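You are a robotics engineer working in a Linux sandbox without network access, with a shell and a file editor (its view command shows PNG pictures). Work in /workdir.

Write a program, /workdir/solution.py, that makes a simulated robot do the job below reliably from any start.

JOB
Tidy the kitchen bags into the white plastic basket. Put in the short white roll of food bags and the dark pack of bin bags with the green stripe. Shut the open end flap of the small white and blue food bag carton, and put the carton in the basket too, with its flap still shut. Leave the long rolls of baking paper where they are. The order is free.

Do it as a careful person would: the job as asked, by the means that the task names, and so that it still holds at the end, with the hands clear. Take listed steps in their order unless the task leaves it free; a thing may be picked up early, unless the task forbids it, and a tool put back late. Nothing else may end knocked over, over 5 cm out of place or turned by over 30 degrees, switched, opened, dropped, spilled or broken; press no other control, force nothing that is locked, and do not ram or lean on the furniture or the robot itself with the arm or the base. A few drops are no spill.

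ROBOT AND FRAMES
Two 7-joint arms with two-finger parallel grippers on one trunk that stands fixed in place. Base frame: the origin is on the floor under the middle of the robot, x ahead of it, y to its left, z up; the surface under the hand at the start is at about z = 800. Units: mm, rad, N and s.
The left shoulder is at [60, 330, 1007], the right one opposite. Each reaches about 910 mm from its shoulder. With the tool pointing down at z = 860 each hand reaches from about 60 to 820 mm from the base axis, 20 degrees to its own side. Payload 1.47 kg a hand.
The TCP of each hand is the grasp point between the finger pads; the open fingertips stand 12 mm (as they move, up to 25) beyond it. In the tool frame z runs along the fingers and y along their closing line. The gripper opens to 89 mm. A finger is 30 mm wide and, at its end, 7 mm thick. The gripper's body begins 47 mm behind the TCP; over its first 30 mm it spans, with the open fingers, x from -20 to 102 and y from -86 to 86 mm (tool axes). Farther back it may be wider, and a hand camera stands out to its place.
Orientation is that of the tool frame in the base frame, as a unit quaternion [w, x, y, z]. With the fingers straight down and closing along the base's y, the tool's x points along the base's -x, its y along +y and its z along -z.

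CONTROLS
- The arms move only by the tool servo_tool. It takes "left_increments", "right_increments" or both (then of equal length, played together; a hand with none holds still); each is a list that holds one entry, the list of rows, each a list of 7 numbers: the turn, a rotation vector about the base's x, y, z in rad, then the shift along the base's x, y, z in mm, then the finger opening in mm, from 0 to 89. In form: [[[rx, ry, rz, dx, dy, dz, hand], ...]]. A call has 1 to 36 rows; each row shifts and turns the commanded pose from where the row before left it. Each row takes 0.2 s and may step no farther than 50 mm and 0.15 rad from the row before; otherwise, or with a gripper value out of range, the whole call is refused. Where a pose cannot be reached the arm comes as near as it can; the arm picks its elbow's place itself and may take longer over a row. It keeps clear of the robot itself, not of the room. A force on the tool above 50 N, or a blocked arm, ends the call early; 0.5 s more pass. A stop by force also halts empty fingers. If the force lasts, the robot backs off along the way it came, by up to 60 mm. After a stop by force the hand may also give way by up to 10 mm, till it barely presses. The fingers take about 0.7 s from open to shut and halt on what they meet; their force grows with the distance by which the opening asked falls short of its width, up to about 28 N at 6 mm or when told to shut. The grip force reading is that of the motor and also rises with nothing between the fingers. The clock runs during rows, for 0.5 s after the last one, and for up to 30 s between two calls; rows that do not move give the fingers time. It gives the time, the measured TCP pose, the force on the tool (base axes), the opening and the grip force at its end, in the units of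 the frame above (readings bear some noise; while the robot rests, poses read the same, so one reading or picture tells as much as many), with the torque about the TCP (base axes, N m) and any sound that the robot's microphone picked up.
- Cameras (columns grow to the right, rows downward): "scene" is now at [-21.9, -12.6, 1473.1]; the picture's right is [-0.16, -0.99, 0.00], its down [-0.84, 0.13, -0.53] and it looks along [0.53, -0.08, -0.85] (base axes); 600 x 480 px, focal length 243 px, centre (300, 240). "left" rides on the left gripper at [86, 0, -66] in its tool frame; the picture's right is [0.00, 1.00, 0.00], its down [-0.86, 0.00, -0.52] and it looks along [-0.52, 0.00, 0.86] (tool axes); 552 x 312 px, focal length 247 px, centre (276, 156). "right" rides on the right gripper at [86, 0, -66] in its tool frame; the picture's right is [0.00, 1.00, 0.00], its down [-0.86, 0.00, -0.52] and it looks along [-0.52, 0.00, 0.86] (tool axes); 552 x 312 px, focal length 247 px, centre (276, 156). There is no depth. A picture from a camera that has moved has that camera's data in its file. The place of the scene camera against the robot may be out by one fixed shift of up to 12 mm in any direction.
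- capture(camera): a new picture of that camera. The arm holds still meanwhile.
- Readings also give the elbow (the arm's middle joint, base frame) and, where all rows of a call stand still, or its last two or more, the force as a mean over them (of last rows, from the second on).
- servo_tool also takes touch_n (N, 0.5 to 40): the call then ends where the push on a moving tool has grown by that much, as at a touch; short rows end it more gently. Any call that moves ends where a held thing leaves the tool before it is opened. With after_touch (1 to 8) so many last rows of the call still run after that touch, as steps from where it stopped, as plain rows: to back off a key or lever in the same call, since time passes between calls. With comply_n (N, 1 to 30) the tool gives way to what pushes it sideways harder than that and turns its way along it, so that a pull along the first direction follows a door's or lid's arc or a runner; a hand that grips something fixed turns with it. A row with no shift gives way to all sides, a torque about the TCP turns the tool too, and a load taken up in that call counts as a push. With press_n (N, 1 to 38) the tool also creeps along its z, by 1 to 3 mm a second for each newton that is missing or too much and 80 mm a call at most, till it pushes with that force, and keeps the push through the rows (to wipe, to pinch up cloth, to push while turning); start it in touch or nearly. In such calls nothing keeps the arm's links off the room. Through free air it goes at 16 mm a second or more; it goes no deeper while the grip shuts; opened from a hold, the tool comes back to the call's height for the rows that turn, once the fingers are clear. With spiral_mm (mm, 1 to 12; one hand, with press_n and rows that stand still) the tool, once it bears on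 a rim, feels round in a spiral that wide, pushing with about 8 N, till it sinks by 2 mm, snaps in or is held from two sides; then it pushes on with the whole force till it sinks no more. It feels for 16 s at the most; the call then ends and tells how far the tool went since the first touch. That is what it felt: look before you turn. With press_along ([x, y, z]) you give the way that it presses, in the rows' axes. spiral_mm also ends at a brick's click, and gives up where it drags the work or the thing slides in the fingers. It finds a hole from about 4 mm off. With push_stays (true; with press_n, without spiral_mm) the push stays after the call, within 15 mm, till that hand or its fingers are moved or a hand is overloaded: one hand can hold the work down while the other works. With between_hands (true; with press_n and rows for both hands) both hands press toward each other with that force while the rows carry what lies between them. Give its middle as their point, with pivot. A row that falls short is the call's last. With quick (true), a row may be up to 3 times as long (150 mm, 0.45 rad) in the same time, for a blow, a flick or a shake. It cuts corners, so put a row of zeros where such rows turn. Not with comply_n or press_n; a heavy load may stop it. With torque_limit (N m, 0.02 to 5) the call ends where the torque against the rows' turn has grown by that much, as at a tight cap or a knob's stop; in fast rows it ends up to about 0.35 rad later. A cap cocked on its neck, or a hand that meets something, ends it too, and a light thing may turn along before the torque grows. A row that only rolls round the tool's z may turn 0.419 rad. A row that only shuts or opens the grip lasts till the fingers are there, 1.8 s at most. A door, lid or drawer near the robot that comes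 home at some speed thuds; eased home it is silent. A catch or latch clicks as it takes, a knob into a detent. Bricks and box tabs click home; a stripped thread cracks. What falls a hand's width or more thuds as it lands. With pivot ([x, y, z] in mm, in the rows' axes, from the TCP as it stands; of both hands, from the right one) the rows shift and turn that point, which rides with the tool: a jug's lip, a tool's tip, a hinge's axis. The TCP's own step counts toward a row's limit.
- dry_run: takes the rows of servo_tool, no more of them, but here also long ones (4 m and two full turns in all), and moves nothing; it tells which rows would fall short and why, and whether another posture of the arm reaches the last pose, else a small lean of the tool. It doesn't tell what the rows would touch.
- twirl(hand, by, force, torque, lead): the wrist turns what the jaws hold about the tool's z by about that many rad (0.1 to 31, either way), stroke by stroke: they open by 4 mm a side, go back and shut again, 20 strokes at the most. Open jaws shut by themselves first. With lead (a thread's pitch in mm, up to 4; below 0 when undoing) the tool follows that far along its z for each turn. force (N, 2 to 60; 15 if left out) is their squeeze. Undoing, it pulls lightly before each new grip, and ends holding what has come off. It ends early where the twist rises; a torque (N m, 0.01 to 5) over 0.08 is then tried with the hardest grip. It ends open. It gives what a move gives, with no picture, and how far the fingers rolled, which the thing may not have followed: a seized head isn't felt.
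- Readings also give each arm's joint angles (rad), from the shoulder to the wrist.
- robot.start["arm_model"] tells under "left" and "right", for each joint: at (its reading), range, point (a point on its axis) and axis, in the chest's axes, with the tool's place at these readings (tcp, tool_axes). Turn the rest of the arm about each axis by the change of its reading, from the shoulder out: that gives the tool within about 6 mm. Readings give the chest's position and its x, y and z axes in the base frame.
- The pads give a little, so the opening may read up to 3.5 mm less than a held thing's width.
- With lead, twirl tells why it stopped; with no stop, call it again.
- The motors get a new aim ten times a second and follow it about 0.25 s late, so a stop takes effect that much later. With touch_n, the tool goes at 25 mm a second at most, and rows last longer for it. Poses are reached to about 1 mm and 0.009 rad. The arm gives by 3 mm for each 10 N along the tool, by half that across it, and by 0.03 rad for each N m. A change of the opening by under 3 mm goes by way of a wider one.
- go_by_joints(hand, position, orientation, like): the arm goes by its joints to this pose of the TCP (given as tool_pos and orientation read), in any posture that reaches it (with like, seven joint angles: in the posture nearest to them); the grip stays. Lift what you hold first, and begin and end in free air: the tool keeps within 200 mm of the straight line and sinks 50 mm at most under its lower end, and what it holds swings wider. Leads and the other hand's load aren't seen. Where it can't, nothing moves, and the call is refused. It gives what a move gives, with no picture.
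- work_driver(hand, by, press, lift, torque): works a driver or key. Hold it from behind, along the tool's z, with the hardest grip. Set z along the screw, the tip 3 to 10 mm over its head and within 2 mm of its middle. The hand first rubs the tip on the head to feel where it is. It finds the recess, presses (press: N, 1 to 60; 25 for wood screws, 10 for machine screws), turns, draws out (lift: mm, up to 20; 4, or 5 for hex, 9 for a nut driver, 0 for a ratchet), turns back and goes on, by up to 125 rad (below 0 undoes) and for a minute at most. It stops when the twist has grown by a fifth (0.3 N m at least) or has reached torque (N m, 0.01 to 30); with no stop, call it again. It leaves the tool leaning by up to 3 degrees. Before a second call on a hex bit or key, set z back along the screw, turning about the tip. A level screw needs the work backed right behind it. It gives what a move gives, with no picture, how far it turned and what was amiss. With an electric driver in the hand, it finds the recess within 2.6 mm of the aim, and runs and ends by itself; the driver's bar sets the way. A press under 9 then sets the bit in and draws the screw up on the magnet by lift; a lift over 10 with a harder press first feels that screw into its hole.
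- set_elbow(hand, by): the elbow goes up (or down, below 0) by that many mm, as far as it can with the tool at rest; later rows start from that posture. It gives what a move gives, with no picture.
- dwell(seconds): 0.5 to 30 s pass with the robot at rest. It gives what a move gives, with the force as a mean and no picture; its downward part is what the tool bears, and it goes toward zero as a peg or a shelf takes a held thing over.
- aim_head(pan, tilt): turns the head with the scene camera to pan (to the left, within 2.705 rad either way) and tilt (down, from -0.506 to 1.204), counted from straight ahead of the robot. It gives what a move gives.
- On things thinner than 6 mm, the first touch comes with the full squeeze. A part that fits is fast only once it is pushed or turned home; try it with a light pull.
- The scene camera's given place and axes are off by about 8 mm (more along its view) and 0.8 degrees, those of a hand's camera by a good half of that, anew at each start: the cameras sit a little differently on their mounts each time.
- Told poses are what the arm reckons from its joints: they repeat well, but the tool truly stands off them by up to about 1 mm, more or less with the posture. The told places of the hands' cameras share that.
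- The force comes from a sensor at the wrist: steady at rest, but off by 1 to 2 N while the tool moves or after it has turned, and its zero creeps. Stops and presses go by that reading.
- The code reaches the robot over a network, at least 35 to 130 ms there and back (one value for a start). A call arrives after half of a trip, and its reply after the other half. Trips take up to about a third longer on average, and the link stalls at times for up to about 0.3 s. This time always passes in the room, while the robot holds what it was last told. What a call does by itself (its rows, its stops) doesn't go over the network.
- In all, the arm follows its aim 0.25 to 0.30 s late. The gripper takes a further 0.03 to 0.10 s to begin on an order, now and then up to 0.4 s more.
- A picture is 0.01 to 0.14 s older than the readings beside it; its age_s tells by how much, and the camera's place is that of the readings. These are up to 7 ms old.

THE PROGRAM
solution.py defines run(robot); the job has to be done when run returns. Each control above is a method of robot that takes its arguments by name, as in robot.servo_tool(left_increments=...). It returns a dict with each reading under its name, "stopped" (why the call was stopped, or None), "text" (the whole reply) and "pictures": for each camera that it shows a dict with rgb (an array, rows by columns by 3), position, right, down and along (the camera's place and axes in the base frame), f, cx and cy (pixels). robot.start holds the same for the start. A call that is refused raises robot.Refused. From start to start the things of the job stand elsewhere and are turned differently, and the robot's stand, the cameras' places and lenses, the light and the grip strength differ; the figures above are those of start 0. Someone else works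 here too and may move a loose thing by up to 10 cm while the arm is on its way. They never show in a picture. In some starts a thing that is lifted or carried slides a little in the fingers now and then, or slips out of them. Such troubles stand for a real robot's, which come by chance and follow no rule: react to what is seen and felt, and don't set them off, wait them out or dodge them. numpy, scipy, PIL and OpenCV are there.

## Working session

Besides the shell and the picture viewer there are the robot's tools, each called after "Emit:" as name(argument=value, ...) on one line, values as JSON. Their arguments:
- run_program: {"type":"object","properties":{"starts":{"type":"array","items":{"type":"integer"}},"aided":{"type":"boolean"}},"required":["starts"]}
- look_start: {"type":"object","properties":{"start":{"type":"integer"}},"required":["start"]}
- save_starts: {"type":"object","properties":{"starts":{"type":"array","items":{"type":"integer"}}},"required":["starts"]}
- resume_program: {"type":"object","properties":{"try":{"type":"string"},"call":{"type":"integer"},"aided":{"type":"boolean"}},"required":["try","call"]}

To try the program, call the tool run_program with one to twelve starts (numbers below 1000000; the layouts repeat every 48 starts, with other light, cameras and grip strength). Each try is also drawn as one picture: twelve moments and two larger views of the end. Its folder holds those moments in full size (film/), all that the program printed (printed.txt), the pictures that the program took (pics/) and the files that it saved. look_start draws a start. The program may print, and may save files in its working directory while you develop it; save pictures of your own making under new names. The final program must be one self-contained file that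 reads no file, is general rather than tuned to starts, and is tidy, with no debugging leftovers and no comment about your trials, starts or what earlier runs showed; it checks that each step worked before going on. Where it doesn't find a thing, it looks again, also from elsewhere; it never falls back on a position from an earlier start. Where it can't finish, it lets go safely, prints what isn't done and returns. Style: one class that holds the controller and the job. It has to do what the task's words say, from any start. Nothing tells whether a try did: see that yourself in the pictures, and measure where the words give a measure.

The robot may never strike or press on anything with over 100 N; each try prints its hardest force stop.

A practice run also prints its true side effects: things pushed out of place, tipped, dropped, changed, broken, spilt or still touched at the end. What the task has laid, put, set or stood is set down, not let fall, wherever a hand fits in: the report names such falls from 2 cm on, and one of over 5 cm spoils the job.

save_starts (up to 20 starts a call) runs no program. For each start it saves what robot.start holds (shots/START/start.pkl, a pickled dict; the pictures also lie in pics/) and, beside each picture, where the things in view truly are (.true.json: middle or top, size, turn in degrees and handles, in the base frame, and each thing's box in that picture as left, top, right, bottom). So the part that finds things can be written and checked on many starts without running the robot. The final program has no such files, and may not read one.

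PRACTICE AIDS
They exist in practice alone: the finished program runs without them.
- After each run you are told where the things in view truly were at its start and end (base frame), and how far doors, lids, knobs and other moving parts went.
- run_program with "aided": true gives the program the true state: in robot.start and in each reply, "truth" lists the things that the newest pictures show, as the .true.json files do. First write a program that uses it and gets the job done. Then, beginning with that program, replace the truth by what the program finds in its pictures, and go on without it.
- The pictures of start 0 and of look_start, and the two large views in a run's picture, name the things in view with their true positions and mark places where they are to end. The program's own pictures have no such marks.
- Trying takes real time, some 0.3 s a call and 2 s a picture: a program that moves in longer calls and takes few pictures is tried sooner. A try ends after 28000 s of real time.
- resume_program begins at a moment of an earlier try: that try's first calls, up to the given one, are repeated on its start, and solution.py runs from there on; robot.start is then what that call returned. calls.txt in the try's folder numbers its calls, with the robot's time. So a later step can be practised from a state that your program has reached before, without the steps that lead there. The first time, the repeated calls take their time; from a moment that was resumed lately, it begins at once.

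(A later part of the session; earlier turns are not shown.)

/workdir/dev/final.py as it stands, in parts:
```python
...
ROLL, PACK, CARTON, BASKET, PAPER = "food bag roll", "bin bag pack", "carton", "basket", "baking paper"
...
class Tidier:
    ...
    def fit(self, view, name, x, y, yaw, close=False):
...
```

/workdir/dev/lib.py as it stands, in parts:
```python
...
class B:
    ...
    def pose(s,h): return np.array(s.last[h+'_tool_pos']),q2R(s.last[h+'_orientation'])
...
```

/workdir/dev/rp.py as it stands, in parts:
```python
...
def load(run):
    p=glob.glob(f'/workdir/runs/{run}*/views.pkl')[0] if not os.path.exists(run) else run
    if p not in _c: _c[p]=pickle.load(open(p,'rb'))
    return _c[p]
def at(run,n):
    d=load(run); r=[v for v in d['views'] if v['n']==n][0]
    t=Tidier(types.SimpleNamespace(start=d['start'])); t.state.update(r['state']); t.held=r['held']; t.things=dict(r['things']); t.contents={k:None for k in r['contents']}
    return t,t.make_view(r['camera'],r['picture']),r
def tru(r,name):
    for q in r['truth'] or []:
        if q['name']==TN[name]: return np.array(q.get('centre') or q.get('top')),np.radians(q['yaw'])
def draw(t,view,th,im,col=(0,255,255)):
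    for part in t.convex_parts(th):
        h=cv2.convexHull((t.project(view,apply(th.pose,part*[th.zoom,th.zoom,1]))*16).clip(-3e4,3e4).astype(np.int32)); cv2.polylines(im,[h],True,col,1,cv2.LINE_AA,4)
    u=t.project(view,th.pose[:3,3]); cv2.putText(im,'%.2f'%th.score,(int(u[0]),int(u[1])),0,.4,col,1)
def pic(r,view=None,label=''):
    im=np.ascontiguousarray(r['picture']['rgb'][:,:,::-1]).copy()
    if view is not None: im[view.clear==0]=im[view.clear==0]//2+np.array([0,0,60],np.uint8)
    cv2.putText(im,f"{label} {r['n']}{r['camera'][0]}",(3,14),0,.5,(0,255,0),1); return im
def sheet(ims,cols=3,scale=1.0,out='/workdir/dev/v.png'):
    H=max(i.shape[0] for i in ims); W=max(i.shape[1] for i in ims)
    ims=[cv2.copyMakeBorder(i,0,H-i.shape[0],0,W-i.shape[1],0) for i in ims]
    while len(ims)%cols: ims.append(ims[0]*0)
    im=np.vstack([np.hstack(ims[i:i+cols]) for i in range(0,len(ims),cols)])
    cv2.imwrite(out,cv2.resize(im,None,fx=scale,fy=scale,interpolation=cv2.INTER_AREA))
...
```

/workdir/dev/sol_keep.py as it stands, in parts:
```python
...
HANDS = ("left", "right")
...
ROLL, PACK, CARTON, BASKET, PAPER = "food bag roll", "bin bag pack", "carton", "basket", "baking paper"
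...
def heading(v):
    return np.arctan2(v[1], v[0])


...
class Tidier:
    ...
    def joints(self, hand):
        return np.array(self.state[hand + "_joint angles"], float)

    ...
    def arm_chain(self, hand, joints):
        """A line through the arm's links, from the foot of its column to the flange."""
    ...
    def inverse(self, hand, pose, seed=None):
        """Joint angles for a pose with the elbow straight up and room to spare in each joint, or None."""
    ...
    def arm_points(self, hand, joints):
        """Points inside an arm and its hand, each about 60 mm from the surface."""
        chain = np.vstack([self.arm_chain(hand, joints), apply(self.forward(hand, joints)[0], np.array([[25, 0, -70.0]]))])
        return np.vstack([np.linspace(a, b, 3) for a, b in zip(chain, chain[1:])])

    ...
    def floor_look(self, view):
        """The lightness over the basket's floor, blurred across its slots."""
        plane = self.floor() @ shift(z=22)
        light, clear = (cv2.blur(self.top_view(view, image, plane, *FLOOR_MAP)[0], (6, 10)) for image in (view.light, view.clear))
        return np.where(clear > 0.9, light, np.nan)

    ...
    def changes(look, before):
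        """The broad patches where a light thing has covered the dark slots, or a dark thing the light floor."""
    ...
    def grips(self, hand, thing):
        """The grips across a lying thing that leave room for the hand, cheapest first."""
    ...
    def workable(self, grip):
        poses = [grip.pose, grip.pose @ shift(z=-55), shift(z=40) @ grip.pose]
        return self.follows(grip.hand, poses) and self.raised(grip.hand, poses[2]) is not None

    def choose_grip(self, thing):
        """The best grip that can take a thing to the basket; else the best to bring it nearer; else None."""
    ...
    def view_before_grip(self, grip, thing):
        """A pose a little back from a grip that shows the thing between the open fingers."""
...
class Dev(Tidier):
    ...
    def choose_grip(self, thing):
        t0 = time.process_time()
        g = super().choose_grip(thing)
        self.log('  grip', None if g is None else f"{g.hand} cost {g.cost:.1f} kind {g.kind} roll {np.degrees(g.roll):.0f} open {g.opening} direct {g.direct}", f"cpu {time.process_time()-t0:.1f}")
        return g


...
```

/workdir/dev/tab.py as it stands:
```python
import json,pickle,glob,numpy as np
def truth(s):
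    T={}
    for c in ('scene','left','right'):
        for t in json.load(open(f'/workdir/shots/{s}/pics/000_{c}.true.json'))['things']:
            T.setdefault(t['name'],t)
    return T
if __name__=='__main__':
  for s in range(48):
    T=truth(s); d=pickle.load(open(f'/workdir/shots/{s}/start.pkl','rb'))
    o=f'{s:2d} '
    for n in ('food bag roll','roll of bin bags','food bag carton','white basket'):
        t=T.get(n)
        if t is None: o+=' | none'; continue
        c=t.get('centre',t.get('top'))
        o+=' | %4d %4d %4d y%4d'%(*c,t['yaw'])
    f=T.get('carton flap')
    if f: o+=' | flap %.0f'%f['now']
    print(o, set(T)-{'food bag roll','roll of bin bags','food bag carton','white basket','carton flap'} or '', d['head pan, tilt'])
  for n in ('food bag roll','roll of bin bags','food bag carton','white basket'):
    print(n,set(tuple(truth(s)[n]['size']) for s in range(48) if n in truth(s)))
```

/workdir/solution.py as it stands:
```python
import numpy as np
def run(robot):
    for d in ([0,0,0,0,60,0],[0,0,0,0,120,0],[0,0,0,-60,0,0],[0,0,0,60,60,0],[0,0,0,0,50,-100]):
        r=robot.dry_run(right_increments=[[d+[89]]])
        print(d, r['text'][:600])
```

```bash
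cd /workdir; cp dev/sol_keep.py solution.py; cd dev; cat > q1.py <<'EOF'
from rp import *
t,v,r=at('024_start23',25)
q=np.array([0.96,0.15,0.27,2.01,0.35,0.56,-0.48])
print(t.joints('left'))
A=t.arm_points('right',q); B=t.arm_points('left',t.joints('left'))
D=cdist(A,B); i,j=np.unravel_index(D.argmin(),D.shape); print(D.min(),i,j,A[i].round(),B[j].round())
print(t.arm_chain('right',q).round()); print(t.arm_chain('left',t.joints('left')).round())
th=t.things[PACK]; g=t.choose_grip(th); p=t.view_before_grip(g,th); q2=t.inverse('right',p); print(p.round(2),q2.round(2))
for pp in (p,g.pose):
    A=t.arm_points('right',t.inverse('right',pp)); D=cdist(A,B); i,j=np.unravel_index(D.argmin(),D.shape); print(D.min(),i,j,A[i].round(),B[j].round())
for h in HANDS:
    print(h,[(round(g.cost,1),g.kind,t.workable(g)) for g in t.grips(h,th)[:8]])
EOF
python3 q1.py; for r in 018_start33 023_start33 023_start44 024_start27 024_start4; do grep -m2 -B3 REFUSED ../runs/$r/log.txt | cut -c1-150; echo; done
```

```text
[-1.101 -0.578 -0.019  1.88  -0.01   1.84   1.059]
177.35463835128246 35 5 [ 246.  228. 1049.] [  96.  312. 1007.]
[[  60. -330.  777.]
 [  60. -330.  917.]
 [  27. -307. 1007.]
 [ 105. -362. 1007.]
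 [  73. -312. 1155.]
 [  88. -240. 1290.]
 [ 182. -274. 1286.]
 [ 228. -141. 1233.]
 [ 163.  -68. 1218.]
 [ 208.   66. 1165.]
 [ 254.  114. 1206.]
 [ 249.  148. 1143.]]
[[  60.  330.  777.]
 [  60.  330.  917.]
 [  96.  312. 1007.]
 [  11.  355. 1007.]
 [  23.  257. 1133.]
 [  20.  220. 1281.]
 [ -70.  264. 1280.]
 [ -12.  383. 1351.]
 [  83.  386. 1375.]
 [ 141.  506. 1447.]
 [ 174.  574. 1462.]
 [ 174.  574. 1390.]]
[[ 1.4000e-01  9.9000e-01 -8.0000e-02  2.2658e+02]
 [ 8.8000e-01 -8.0000e-02  4.7000e-01  2.5123e+02]
 [ 4.5000e-01 -1.3000e-01 -8.8000e-01  9.6555e+02]
 [ 0.0000e+00  0.0000e+00  0.0000e+00  1.0000e+00]] [ 1.24  0.19  0.    1.97  0.42  0.58 -0.52]
159.9492872311596 35 5 [ 235.  241. 1039.] [  96.  312. 1007.]
154.8583198065005 34 5 [231. 250. 965.] [  96.  312. 1007.]
left [(np.float64(0.9), (10, 15), True), (np.float64(1.0), (20, 0), True), (np.float64(1.2), (20, 15), True), (np.float64(1.3), (10, 0), False), (np.float64(1.3), (0, -15), False), (np.float64(1.3), (0, 15), False), (np.float64(1.4), (-10, -15), False), (np.float64(1.4), (10, 0), True)]
right [(np.float64(0.9), (10, 15), True), (np.float64(1.0), (20, 0), True), (np.float64(1.2), (20, 15), True), (np.float64(1.3), (10, 0), True), (np.float64(1.3), (0, -15), True), (np.float64(1.3), (0, 15), True), (np.float64(1.4), (-10, -15), True), (np.float64(1.4), (10, 0), True)]
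[105  204]      close left carton (757,108) y-63 sc 1.00 seen 1.00 z1.02 h[0, 0, 1]99  | err [-3.0, 2.0] dyaw -0.7
[107  205]    take  
[110  212]   put_on_counter
[111  212]    REFUSED go_by_joints it found no way there; nothing moved
[111  212]  SETBACK it found no way there; nothing moved
[111  212]  tidy carton
[111  212]   put_on_counter
[112  212]    REFUSED go_by_joints it found no way there; nothing moved

[122  223]    take  
[126  230]   put_on_counter
[127  230]      hold 0 0 0
[128  230]    REFUSED go_by_joints it found no way there; nothing moved

[ 27   54]  tidy bin bag pack
[ 27   54]   pick_up bin bag pack
[ 27   54]      grip right cost 0.0 kind (0, 0) roll 0 open 88.0 direct True cpu 1.9
[ 29   58]    REFUSED go_by_joints it found no way there; nothing moved

[ 48  102]      close right carton (737,26) y-5 sc 1.00 seen 1.00 z1.03 h[0, 0, 1]99  | err [1.0, -2.0] dyaw 0.0
[ 50  104]    take  
[ 54  111]   shut_flap
[ 55  111]    REFUSED go_by_joints it found no way there; nothing moved

[ 66  115]      close right carton (712,-24) y-43 sc 0.99 seen 1.00 z1.01 h[0, 0, 1]99  | err [-4.0, -1.0] dyaw -0.0
[ 68  117]    take  
[ 72  124]   shut_flap
[ 73  124]    REFUSED go_by_joints it found no way there; nothing moved
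```

```bash
cd /workdir; grep -E "set_down|grip |basket|arrival|stopped|hold" runs/024_start17/log.txt | cut -c1-170; echo; awk '{n=substr($0,2,3)+0} n>=17 && n<=82' runs/024_start5/log.txt | cut -c1-170
```

```text
[  5   10]     found basket (748,-448) y57 sc 1.00 seen 1.00 z1.04  | err [27.0, -30.0] dyaw -1.4
[  8   24]     close right basket (730,-417) y58 sc 0.98 seen 1.00 z1.02  | err [9.0, 1.0] dyaw -0.3
[  8   24]      grip right cost 0.1 kind (10, 0) roll 0 open 76.0 direct True cpu 1.2
[ 17   40]   put_in_basket
[ 21   51]      set_down at [96.0, -0.0] x tilt 15 height 1.4
[ 27   60]     close right basket (731,-417) y58 sc 1.00 seen 1.00 z1.02  | err [10.0, 1.0] dyaw -0.4
[ 27   60]     arrival food bag roll True True share 2.31
[ 27   60]      grip left cost 0.0 kind (0, 0) roll 0 open 88.0 direct False cpu 2.2
[ 38   80]      hold 0 0 0
[ 41   90]      set_down at [269.0, 368.0] l tilt 0 height -0.1
[ 45   95]      grip right cost 0.1 kind (10, 0) roll 0 open 88.0 direct True cpu 2.7
[ 56  115]      grip right cost 0.1 kind (10, 0) roll 0 open 88.0 direct True cpu 2.0
[ 64  130]   put_in_basket
[ 67  140]      set_down at [24.0, -0.0] x tilt 0 height 0.1
[ 73  149]     close right basket (731,-417) y58 sc 1.00 seen 1.00 z1.02  | err [10.0, 1.0] dyaw -0.2
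[ 73  149]     arrival bin bag pack True True share 0.80
[ 73  149]      grip left cost 0.6 kind (10, 0) roll 0 open 89 direct False cpu 0.2
[ 78  159]      grip left cost 0.5 kind (0, 0) roll 0 open 89 direct False cpu 0.2
[ 87  170]      hold 3 2 1
[ 90  182]      set_down at [269.0, 369.0] l tilt 3 height -1.0
[ 94  188]      grip right cost 0.5 kind (0, 0) roll 0 open 89 direct True cpu 1.1
[108  215]      hold 0 0 0
[115  232]   put_in_basket
[118  241]      set_down at [-21.0, 0.0] l tilt 0 height 45.8
[119  241]      hold -1 7 9
[125  252]     close right basket (731,-417) y58 sc 1.00 seen 1.00 z1.02  | err [10.0, 1.0] dyaw -0.4
[125  252]     arrival carton True True share 1.56

[ 19   38]  SETBACK the food bag roll slipped from the fingers
[ 19   38]  tidy food bag roll
[ 23   43]     close right basket (587,-423) y97 sc 0.82 seen 0.91 z0.99  | err [1.0, 1.0] dyaw -0.0
[ 23   43]     arrival food bag roll False False 
[ 28   47]     found roll (634,-191) y28 sc 1.00 seen 1.00 z1.01  | err [-8.0, 3.0] dyaw -0.3
[ 28   47]   pick_up food bag roll
[ 28   47]      grip None cpu 0.4
[ 28   47]    draw_nearer food bag roll
[ 32   55]       close left roll (642,-204) y28 sc 1.00 seen 1.00 z1.09  | err [-0.0, -10.0] dyaw -0.3
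[ 32   55]       grip None cpu 0.4
[ 34   59]     stopped servo_tool stopped in row 3 (left hand): TOUCH; the c [[-0.2, -0.1, 0.2], [0.0, 0.7, 0.0]]
[ 37   69]      grip right cost 0.1 kind (10, 0) roll 0 open 76.0 direct True cpu 1.2
[ 44   83]      close right roll (659,-180) y28 sc 0.70 seen 0.77 z1.05  | err [17.0, 14.0] dyaw -0.4
[ 44   83]      grip right cost 4.8 kind (0, -35) roll -10 open 58.0 direct True cpu 1.0
[ 46   86]      close right roll (640,-192) y28 sc 0.99 seen 1.00 z1.01  | err [-2.0, 2.0] dyaw -0.3
[ 48   87]    take  
[ 52   94]   put_in_basket
[ 55  105]      set_down at [42.0, 48.0] l tilt 15 height 9.2
[ 61  113]     close right basket (590,-439) y96 sc 0.95 seen 0.92 z1.00  | err [1.0, 1.0] dyaw -0.2
[ 61  113]     arrival food bag roll True True share 0.62
[ 61  113]  tidy bin bag pack
[ 61  113]   pick_up bin bag pack
[ 61  113]      grip right cost 0.1 kind (10, 0) roll 0 open 88.0 direct True cpu 1.9
[ 64  120]      close right pack (385,118) y90 sc 1.00 seen 1.00 z1.00  | err [4.0, 1.0] dyaw 1.0
[ 66  122]      NOT BELOW  | err [31.0, -72.0] dyaw -3.0
[ 69  124]      close right pack (359,187) y92 sc 1.00 seen 1.00 z1.00  | err [5.0, -3.0] dyaw -0.5
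[ 69  124]      grip right cost 0.1 kind (10, 0) roll 0 open 88.0 direct True cpu 2.2
[ 71  128]      close right pack (358,190) y92 sc 1.00 seen 1.00 z1.00  | err [4.0, -0.0] dyaw -0.5
[ 73  130]    take  
[ 77  137]   put_in_basket
[ 82  150]      set_down at [-96.0, -0.0] x tilt 15 height 3.1
```

View /workdir/runs/024_start17/film.png

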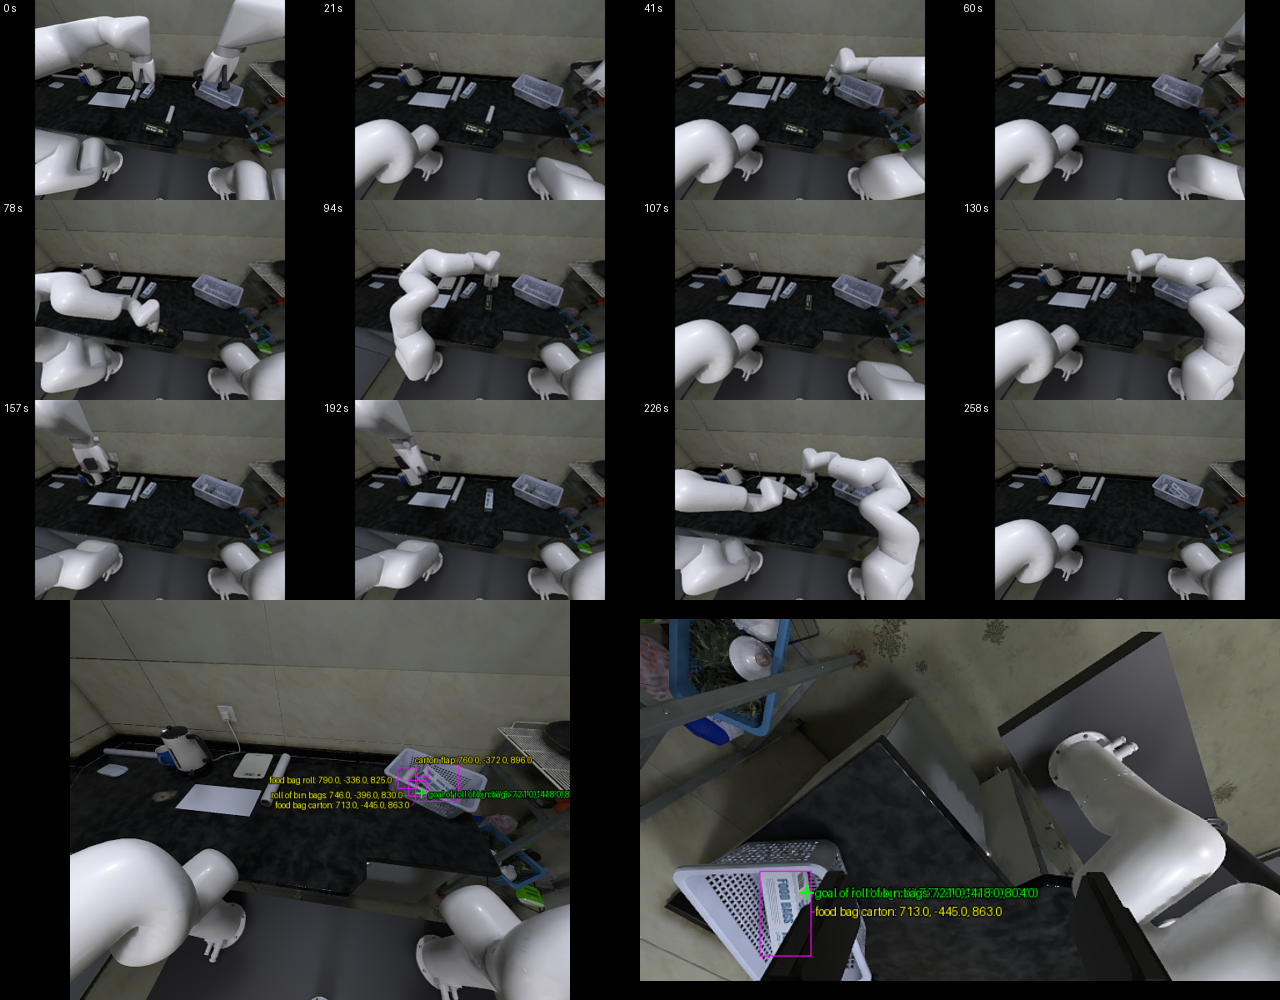

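```bash
cd /workdir/dev; cat > q2.py <<'EOF'
from rp import *
import sys
run=sys.argv[1]; ns=eval(sys.argv[2])
L=[];ims=[]
for n in ns:
    t,v,r=at(run,n)
    b=t.things[BASKET]; b=t.fit(v,BASKET,*b.pose[:2,3],heading(b.pose[:,0])); t.things[BASKET]=b
    l=t.floor_look(v); L.append(l)
    im=pic(r); draw(t,v,b,im); ims.append(im)
    a=cv2.cvtColor((np.nan_to_num(l)*255).astype(np.uint8),cv2.COLOR_GRAY2BGR)
    d=cv2.cvtColor((128+np.nan_to_num(l-L[0])*800).clip(0,255).astype(np.uint8),cv2.COLOR_GRAY2BGR)
    c=t.changes(l,L[0]); a[c,2]=255; a[c,0]//=2
    ims.append(cv2.resize(np.hstack([a,d]),None,fx=1.7,fy=1.7))
sheet(ims,2)
EOF
python3 q2.py 024_start17 '[8,27,73]'
```

```text
(no output)
```

View /workdir/dev/v.png

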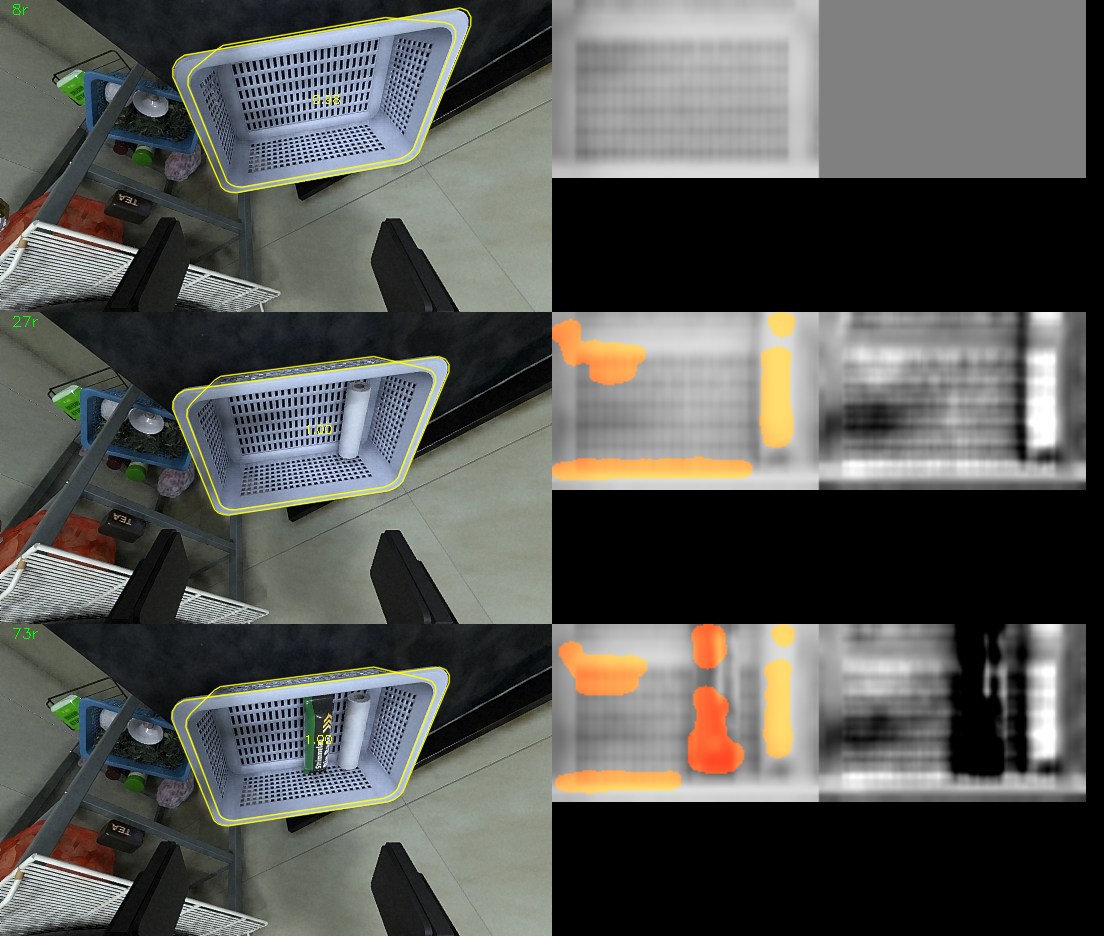

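```bash
cd /workdir; sed -n 29,61p runs/024_start5/calls.log | cut -c1-175; cd dev; cat > q3.py <<'EOF'
from rp import *
d=load('024_start5')
ims=[]
for r in d['views']:
    if 23<=r['n']<=61:
        print(r['n'],r['camera'],[ (np.round(x[0]).tolist(),round(np.degrees(x[1]))) for x in (tru(r,BASKET),tru(r,ROLL)) if x])
        if r['n']>=32: ims.append(pic(r))
sheet(ims,3,.8)
EOF
python3 q3.py
```

```text
29 51.1 go_by_joints   left pos [330.1, 329.1, 1200.1] w 88.8 gf 0.0 F [0.4, 0.9, -2.8] T [-0.12, 0.1, 0.0] q [0.02, -0.57, -0.01, 1.88, -0.01, 1.84, 0.53]  
30 52.6 go_by_joints   left pos [488.9, 160.4, 1128.0] w 88.8 gf 0.1 F [-0.2, 0.5, -3.0] T [-0.12, -0.08, -0.01] q [0.38, -0.22, 0.0, 1.87, -0.01, 1.28, 0.27]  
31 55.0 go_by_joints   left pos [581.3, -141.9, 968.1] w 88.8 gf 0.2 F [0.5, 0.6, -2.4] T [-0.18, -0.01, -0.03] q [0.72, 0.5, 0.02, 1.51, -0.02, 0.69, 0.01]  
32 55.0 capture left    
33 57.7 servo_tool   left pos [644.1, -206.7, 896.0] w 29.7 gf 0.0 F [0.2, 1.3, -2.5] T [-0.21, -0.04, -0.05] q [0.73, 0.97, 0.02, 0.95, -0.03, 0.79, 0.01]  
34 58.8 servo_tool  {'touch_n': 2.5} left pos [644.1, -207.2, 894.1] w 29.7 gf 0.0 F [-0.2, -0.1, 0.2] T [0.02, -0.01, 0.01] q [0.73, 0.96, 0.02, 0.96, -0.03, 0.77, 0.01] stop
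35 64.7 servo_tool  {'press_n': 4} left pos [536.1, -37.6, 842.0] w 29.7 gf 0.2 F [-0.2, 0.0, 0.1] T [0.01, -0.02, 0.0] q [0.55, 0.39, 0.1, 2.1, 0.03, 0.22, -0.13]  
36 66.5 servo_tool   left pos [535.7, -37.0, 976.4] w 29.7 gf 0.1 F [-0.1, 0.0, -0.2] T [-0.01, -0.03, 0.0] q [0.53, 0.16, 0.12, 1.98, 0.04, 0.57, -0.13]  
37 68.7 servo_tool   left pos [536.0, -37.2, 975.8] w 88.8 gf 0.0 F [-0.2, -0.2, -0.1] T [0.02, -0.03, 0.02] q [0.53, 0.16, 0.12, 1.98, 0.04, 0.56, -0.13]  
38 72.3 go_by_joints   left pos [451.9, 191.4, 1109.3] w 88.8 gf 0.1 F [-0.6, 0.0, -0.5] T [-0.01, -0.11, 0.0] q [0.26, -0.38, 0.06, 2.07, 0.04, 1.24, 0.15]  
39 74.6 go_by_joints   left pos [330.4, 329.2, 1199.9] w 88.8 gf 0.0 F [-0.7, -0.2, -0.7] T [0.01, -0.1, -0.01] q [0.0, -0.57, 0.0, 1.88, 0.0, 1.84, 0.46]  
40 76.7 go_by_joints   left pos [173.8, 574.4, 1199.8] w 88.8 gf 0.1 F [-0.5, -0.5, 1.1] T [0.05, -0.09, 0.0] q [-1.11, -0.58, -0.02, 1.88, -0.01, 1.84, 1.06]  
41 79.0 go_by_joints   right pos [329.1, -328.4, 1199.5] w 88.8 gf 0.0 F [0.2, 0.1, 0.2] T [-0.01, 0.02, 0.0] q [0.01, -0.58, -0.0, 1.88, -0.0, 1.84, 0.57]  
42 80.5 go_by_joints   right pos [446.3, -218.1, 1106.1] w 88.8 gf 0.0 F [0.4, -0.1, 0.2] T [0.01, 0.07, -0.01] q [0.28, -0.32, 0.01, 1.99, -0.01, 1.39, 0.33]  
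43 82.9 go_by_joints   right pos [537.6, -33.4, 956.5] w 88.8 gf 0.0 F [0.3, 0.1, -0.1] T [-0.02, 0.04, 0.0] q [0.55, 0.19, 0.01, 1.88, -0.02, 0.89, 0.09]  
44 82.9 capture right    
45 85.5 go_by_joints   right pos [661.9, -148.7, 965.5] w 88.8 gf 0.1 F [0.2, 0.3, -0.3] T [-0.04, 0.03, -0.01] q [0.35, 0.42, -0.0, 1.55, -0.22, 1.02, -0.01]  
46 85.5 capture right    
47 87.0 servo_tool   right pos [665.2, -165.3, 889.4] w 57.6 gf 0.1 F [0.1, 0.4, 0.1] T [-0.05, 0.03, -0.01] q [0.32, 0.58, -0.0, 1.48, -0.2, 1.06, -0.06]  
48 87.0 capture right    
49 90.0 servo_tool  {'touch_n': 6} right pos [670.0, -173.2, 836.0] w 57.6 gf 0.0 F [-0.2, -0.2, -0.2] T [0.02, -0.03, 0.01] q [0.31, 0.65, -0.01, 1.52, -0.21, 0.95, -0.06]  
50 92.3 servo_tool   right pos [670.5, -173.3, 836.1] w 40.5 gf 27.3 F [0.0, 0.0, 1.0] T [0.07, -0.14, 0.0] q [0.31, 0.65, -0.01, 1.52, -0.21, 0.95, -0.07]  
51 92.3 capture right    
52 94.4 servo_tool   right pos [670.2, -173.2, 984.5] w 40.5 gf 27.3 F [0.2, -0.4, -1.0] T [0.08, 0.0, 0.01] q [0.31, 0.54, 0.0, 1.27, -0.18, 1.31, -0.13]  
53 97.5 go_by_joints   right pos [542.8, -421.8, 984.6] w 39.9 gf 27.6 F [0.5, -0.1, -1.5] T [-0.02, 0.06, -0.01] q [-0.12, 0.27, -0.04, 1.61, -0.06, 1.51, 1.3]  
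54 102.4 servo_tool  {'touch_n': 4} right pos [543.1, -421.6, 877.3] w 39.9 gf 27.6 F [-0.1, -0.1, -1.0] T [-0.02, -0.04, 0.01] q [-0.12, 0.36, -0.04, 1.81, -0.06, 1.23, 1.32]
55 104.6 servo_tool  {'touch_n': 2.5} right pos [542.7, -421.6, 847.5] w 39.9 gf 27.3 F [-0.1, 0.0, -1.3] T [-0.05, 0.0, -0.02] q [-0.12, 0.4, -0.05, 1.84, -0.05, 1.16, 1.32] 
56 106.0 servo_tool   right pos [542.9, -421.7, 847.9] w 51.6 gf 0.1 F [0.1, -0.3, 0.3] T [0.04, 0.01, -0.02] q [-0.12, 0.4, -0.05, 1.84, -0.05, 1.16, 1.32]  
57 107.1 servo_tool   right pos [551.5, -420.4, 882.1] w 51.6 gf 0.0 F [0.0, 0.1, -0.1] T [-0.01, 0.0, -0.02] q [-0.11, 0.38, -0.05, 1.76, -0.05, 1.25, 1.32]  
58 108.5 servo_tool   right pos [551.7, -421.0, 980.2] w 51.6 gf 0.0 F [0.0, -0.2, -0.3] T [0.04, 0.0, -0.02] q [-0.1, 0.3, -0.06, 1.58, -0.05, 1.51, 1.3]  
59 109.7 servo_tool   right pos [551.7, -420.8, 981.3] w 88.5 gf 0.0 F [0.0, 0.0, 0.0] T [0.01, 0.0, -0.02] q [-0.1, 0.3, -0.06, 1.58, -0.05, 1.51, 1.3]  
60 112.6 go_by_joints   right pos [587.7, -423.3, 1179.8] w 88.5 gf 0.0 F [-0.1, 0.2, -0.2] T [-0.05, -0.03, -0.02] q [-0.15, -0.18, -0.02, 1.83, -0.01, 0.96, -0.52]  
61 112.6 capture right    
23 right [([586.0, -424.0, 804.0], 97), ([642.0, -194.0, 821.0], 28)]
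26 scene [([586.0, -424.0, 804.0], 97), ([642.0, -194.0, 821.0], 28)]
27 left [([586.0, -424.0, 804.0], 97), ([642.0, -194.0, 821.0], 28)]
28 right [([586.0, -424.0, 804.0], 97), ([642.0, -194.0, 821.0], 28)]
32 left [([586.0, -424.0, 804.0], 97), ([642.0, -194.0, 821.0], 28)]
44 right [([587.0, -430.0, 804.0], 96), ([642.0, -194.0, 821.0], 28)]
46 right [([587.0, -430.0, 804.0], 96), ([642.0, -194.0, 821.0], 28)]
48 right [([587.0, -430.0, 804.0], 96), ([642.0, -194.0, 821.0], 28)]
51 right [([587.0, -430.0, 804.0], 96), ([641.0, -192.0, 820.0], 28)]
61 right [([589.0, -440.0, 804.0], 96), ([537.0, -387.0, 824.0], -83)]
```

View /workdir/dev/v.png

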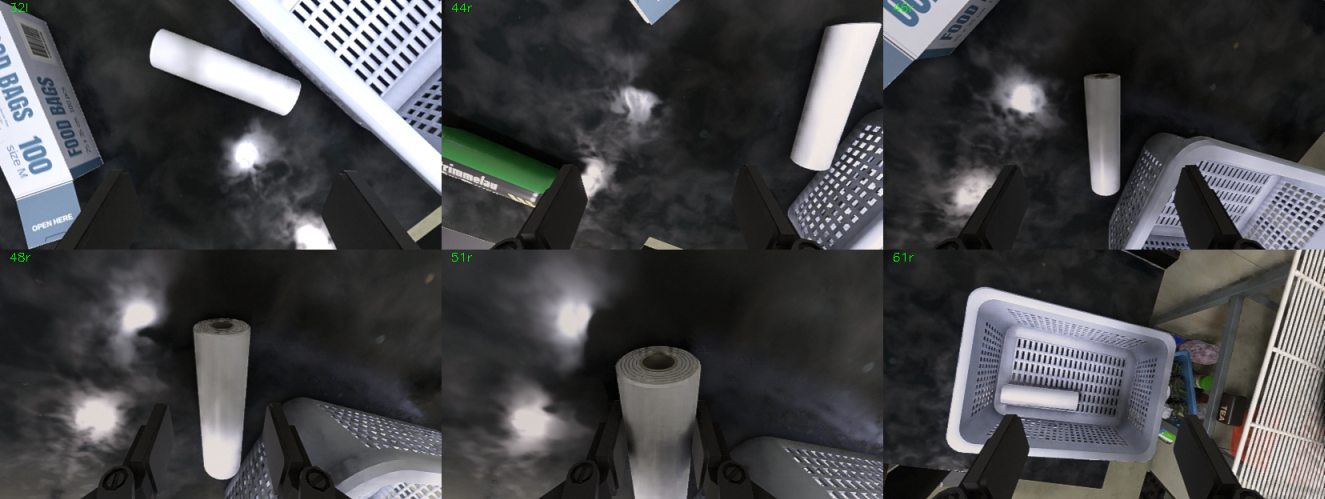

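```bash
cd /workdir; sed -n 118,200p dev/wrap.py; cat dev/ed.py dev/build.sh; cat dev/p1.py; grep -h -B2 "SETBACK.*slipped" runs/0{1[5-9],2*}/log.txt runs/0{1[5-9],2}*/log.txt 2>/dev/null | grep -v "^--" | awk '{$1="";$2="";print}' | sed 's/^ *[0-9]*\] *//' | awk '/SETBACK/{print prev} {prev=$1" "$2}' | sort | uniq -c
```

```text
    def method(self, *a, **k):
        self.log(name, *[x if isinstance(x, (str, int, float, list)) else '' for x in a])
        self.depth += 1
        try:
            return getattr(Tidier, name)(self, *a, **k)
        finally:
            self.depth -= 1
    return method


for _name in TRACE if 'TRACE' in globals() else ('tidy', 'pick_up', 'take', 'draw_nearer', 'shut_flap', 'put_on_counter', 'put_in_basket', 'give_up_hold', 'lay_flat'):
    if hasattr(Tidier, _name) and _name not in Dev.__dict__:
        setattr(Dev, _name, traced(_name))


def run(robot):
    job = Dev(robot)
    t0 = time.process_time()
    try:
        job.run()
    except BaseException:
        print(traceback.format_exc())
    job.log('END cpu', round(time.process_time() - t0))
    start = dict(robot.start)
    with open('views.pkl', 'wb') as f:
        pickle.dump(dict(start=start, views=job.saved), f)
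def sub(path, old, new, count=1):
    path='/workdir/'+path
    s=open(path).read()
    assert s.count(old)>=1, (path, old[:60])
    open(path,'w').write(s.replace(old,new,count))
def between(path, a, b, new):
    path='/workdir/'+path
    s=open(path).read()
    i=s.index(a); j=s.index(b,i) if b else len(s)
    open(path,'w').write(s[:i]+new+s[j:])
A,B,C,D,E,W='src/a_head.py','src/b_kin.py','src/c_see.py','src/d_plan.py','src/e_job.py','dev/wrap.py'
#!/bin/bash
# build.sh [dev]  -> solution.py
cd /workdir; cat src/a_head.py src/b_kin.py src/c_see.py src/d_plan.py src/e_job.py > dev/final.py
if [ "$1" = dev ]; then cat dev/final.py dev/wrap.py > solution.py; else cp dev/final.py solution.py; fi
# offline planning on the true layouts
import sys,pickle,time,types
sys.path.insert(0,'/workdir/dev')
from tab import truth
exec(open('/workdir/dev/final.py').read())
TN={ROLL:'food bag roll',PACK:'roll of bin bags',CARTON:'food bag carton',BASKET:'white basket'}
BK={17:(700,-290,115),18:(87,-702,-53),40:(835,-330,90)}
def go(s):
    d=pickle.load(open(f'/workdir/shots/{s}/start.pkl','rb')); T=truth(s); t=Tidier(types.SimpleNamespace(start=d)); t0=time.time()
    for h in HANDS: t.state[h+'_joint angles']=t.inverse(h,t.perch(h))
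    for n,k in TN.items():
        if k in T: c=T[k].get('centre',T[k].get('top')); a=(c[0],c[1],T[k]['yaw'])
        else: a=BK[s]
        t.things[n]=t.make_thing(n,a[0],a[1],np.radians(a[2]),hinge=Z if n==CARTON else None); t.first_places[n]=t.things[n].pose[:3,3]
    if 'unwrapped baking paper roll' in T: t.things[PAPER]=t.make_thing(PAPER,*T['unwrapped baking paper roll']['centre'][:2],0); t.first_places[PAPER]=t.things[PAPER].pose[:3,3]
    o=f'{s:2d}'; cov=np.zeros((105,157),bool); gx,gy=np.meshgrid(np.arange(-156,157,2.),np.arange(-104,105,2.))
    try:
      t.view_from_above(t.basket_hand(),t.things[BASKET])
      for n in ITEMS:
        o+=' |'
        for k in range(4):
            th=t.things[n]; g=t.choose_grip(th)
            if g is None:
                h,p,w=t.choose_draw(th); t.view_before_grip(Record(hand=h,pose=p),th); th.pose=shift(*w)@th.pose; o+=' draw%d'%np.linalg.norm(w); continue
            t.view_before_grip(g,th)
            o+=' %s(p%d s%d r%d c%.0f)'%(g.hand[0].upper(),*g.kind,np.degrees(g.roll),g.cost); t.things.pop(n)
            if not g.direct:
                c,p,ov=t.first_way_down(g.hand,th,g.offset,*t.places_on_counter(g.hand,th,g.offset)); L=p@g.offset
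                t.things[n]=t.make_thing(n,*L[:2,3],heading(L[:,0]),hinge=th.hinge); t.brought_nearer.add(n); o+='>'; continue
            if n==CARTON:
                p,le,tw=t.choose_flap_stroke(g.hand,th,g.offset); o+=' F%d/%d'%(np.degrees(le),np.degrees(tw)); th.hinge=None
            c,p,ov=t.first_way_down(g.hand,th,g.offset,*t.places_in_basket(g.hand,th,g.offset,t.later_costs(n)))
            L=np.linalg.inv(t.floor())@p@g.offset
            b=t.make_thing(n,*L[:2,3],heading(L[:,0])); b.pose[2,3]-=800; cov|=t.distance_to(b,np.stack([gx,gy,gx*0+10],-1))<2
            t.contents[n]=b; t.floor_room=2*(distance_transform_edt(~cov)-distance_transform_edt(cov))
            o+=' [%d %d %s r%d c%.1f]'%(*L[:2,3].round(),'x' if abs(L[0,0])<.5 else 'l',round(np.degrees(np.arccos(min(L[2,2],1)))),c); break
    except Exception as e: o+=' EXC '+repr(e)
    print(o,'%.0fs'%(time.time()-t0),flush=True)
if __name__=='__main__':
    for s in eval(sys.argv[1]): go(s)
      4 REFUSED go_by_joints
      2 heard click
      2 hold 0
      2 hold 37
      6 put_in_basket 
      3 put_on_counter 
      7 shut_flap 
     39 take 
```

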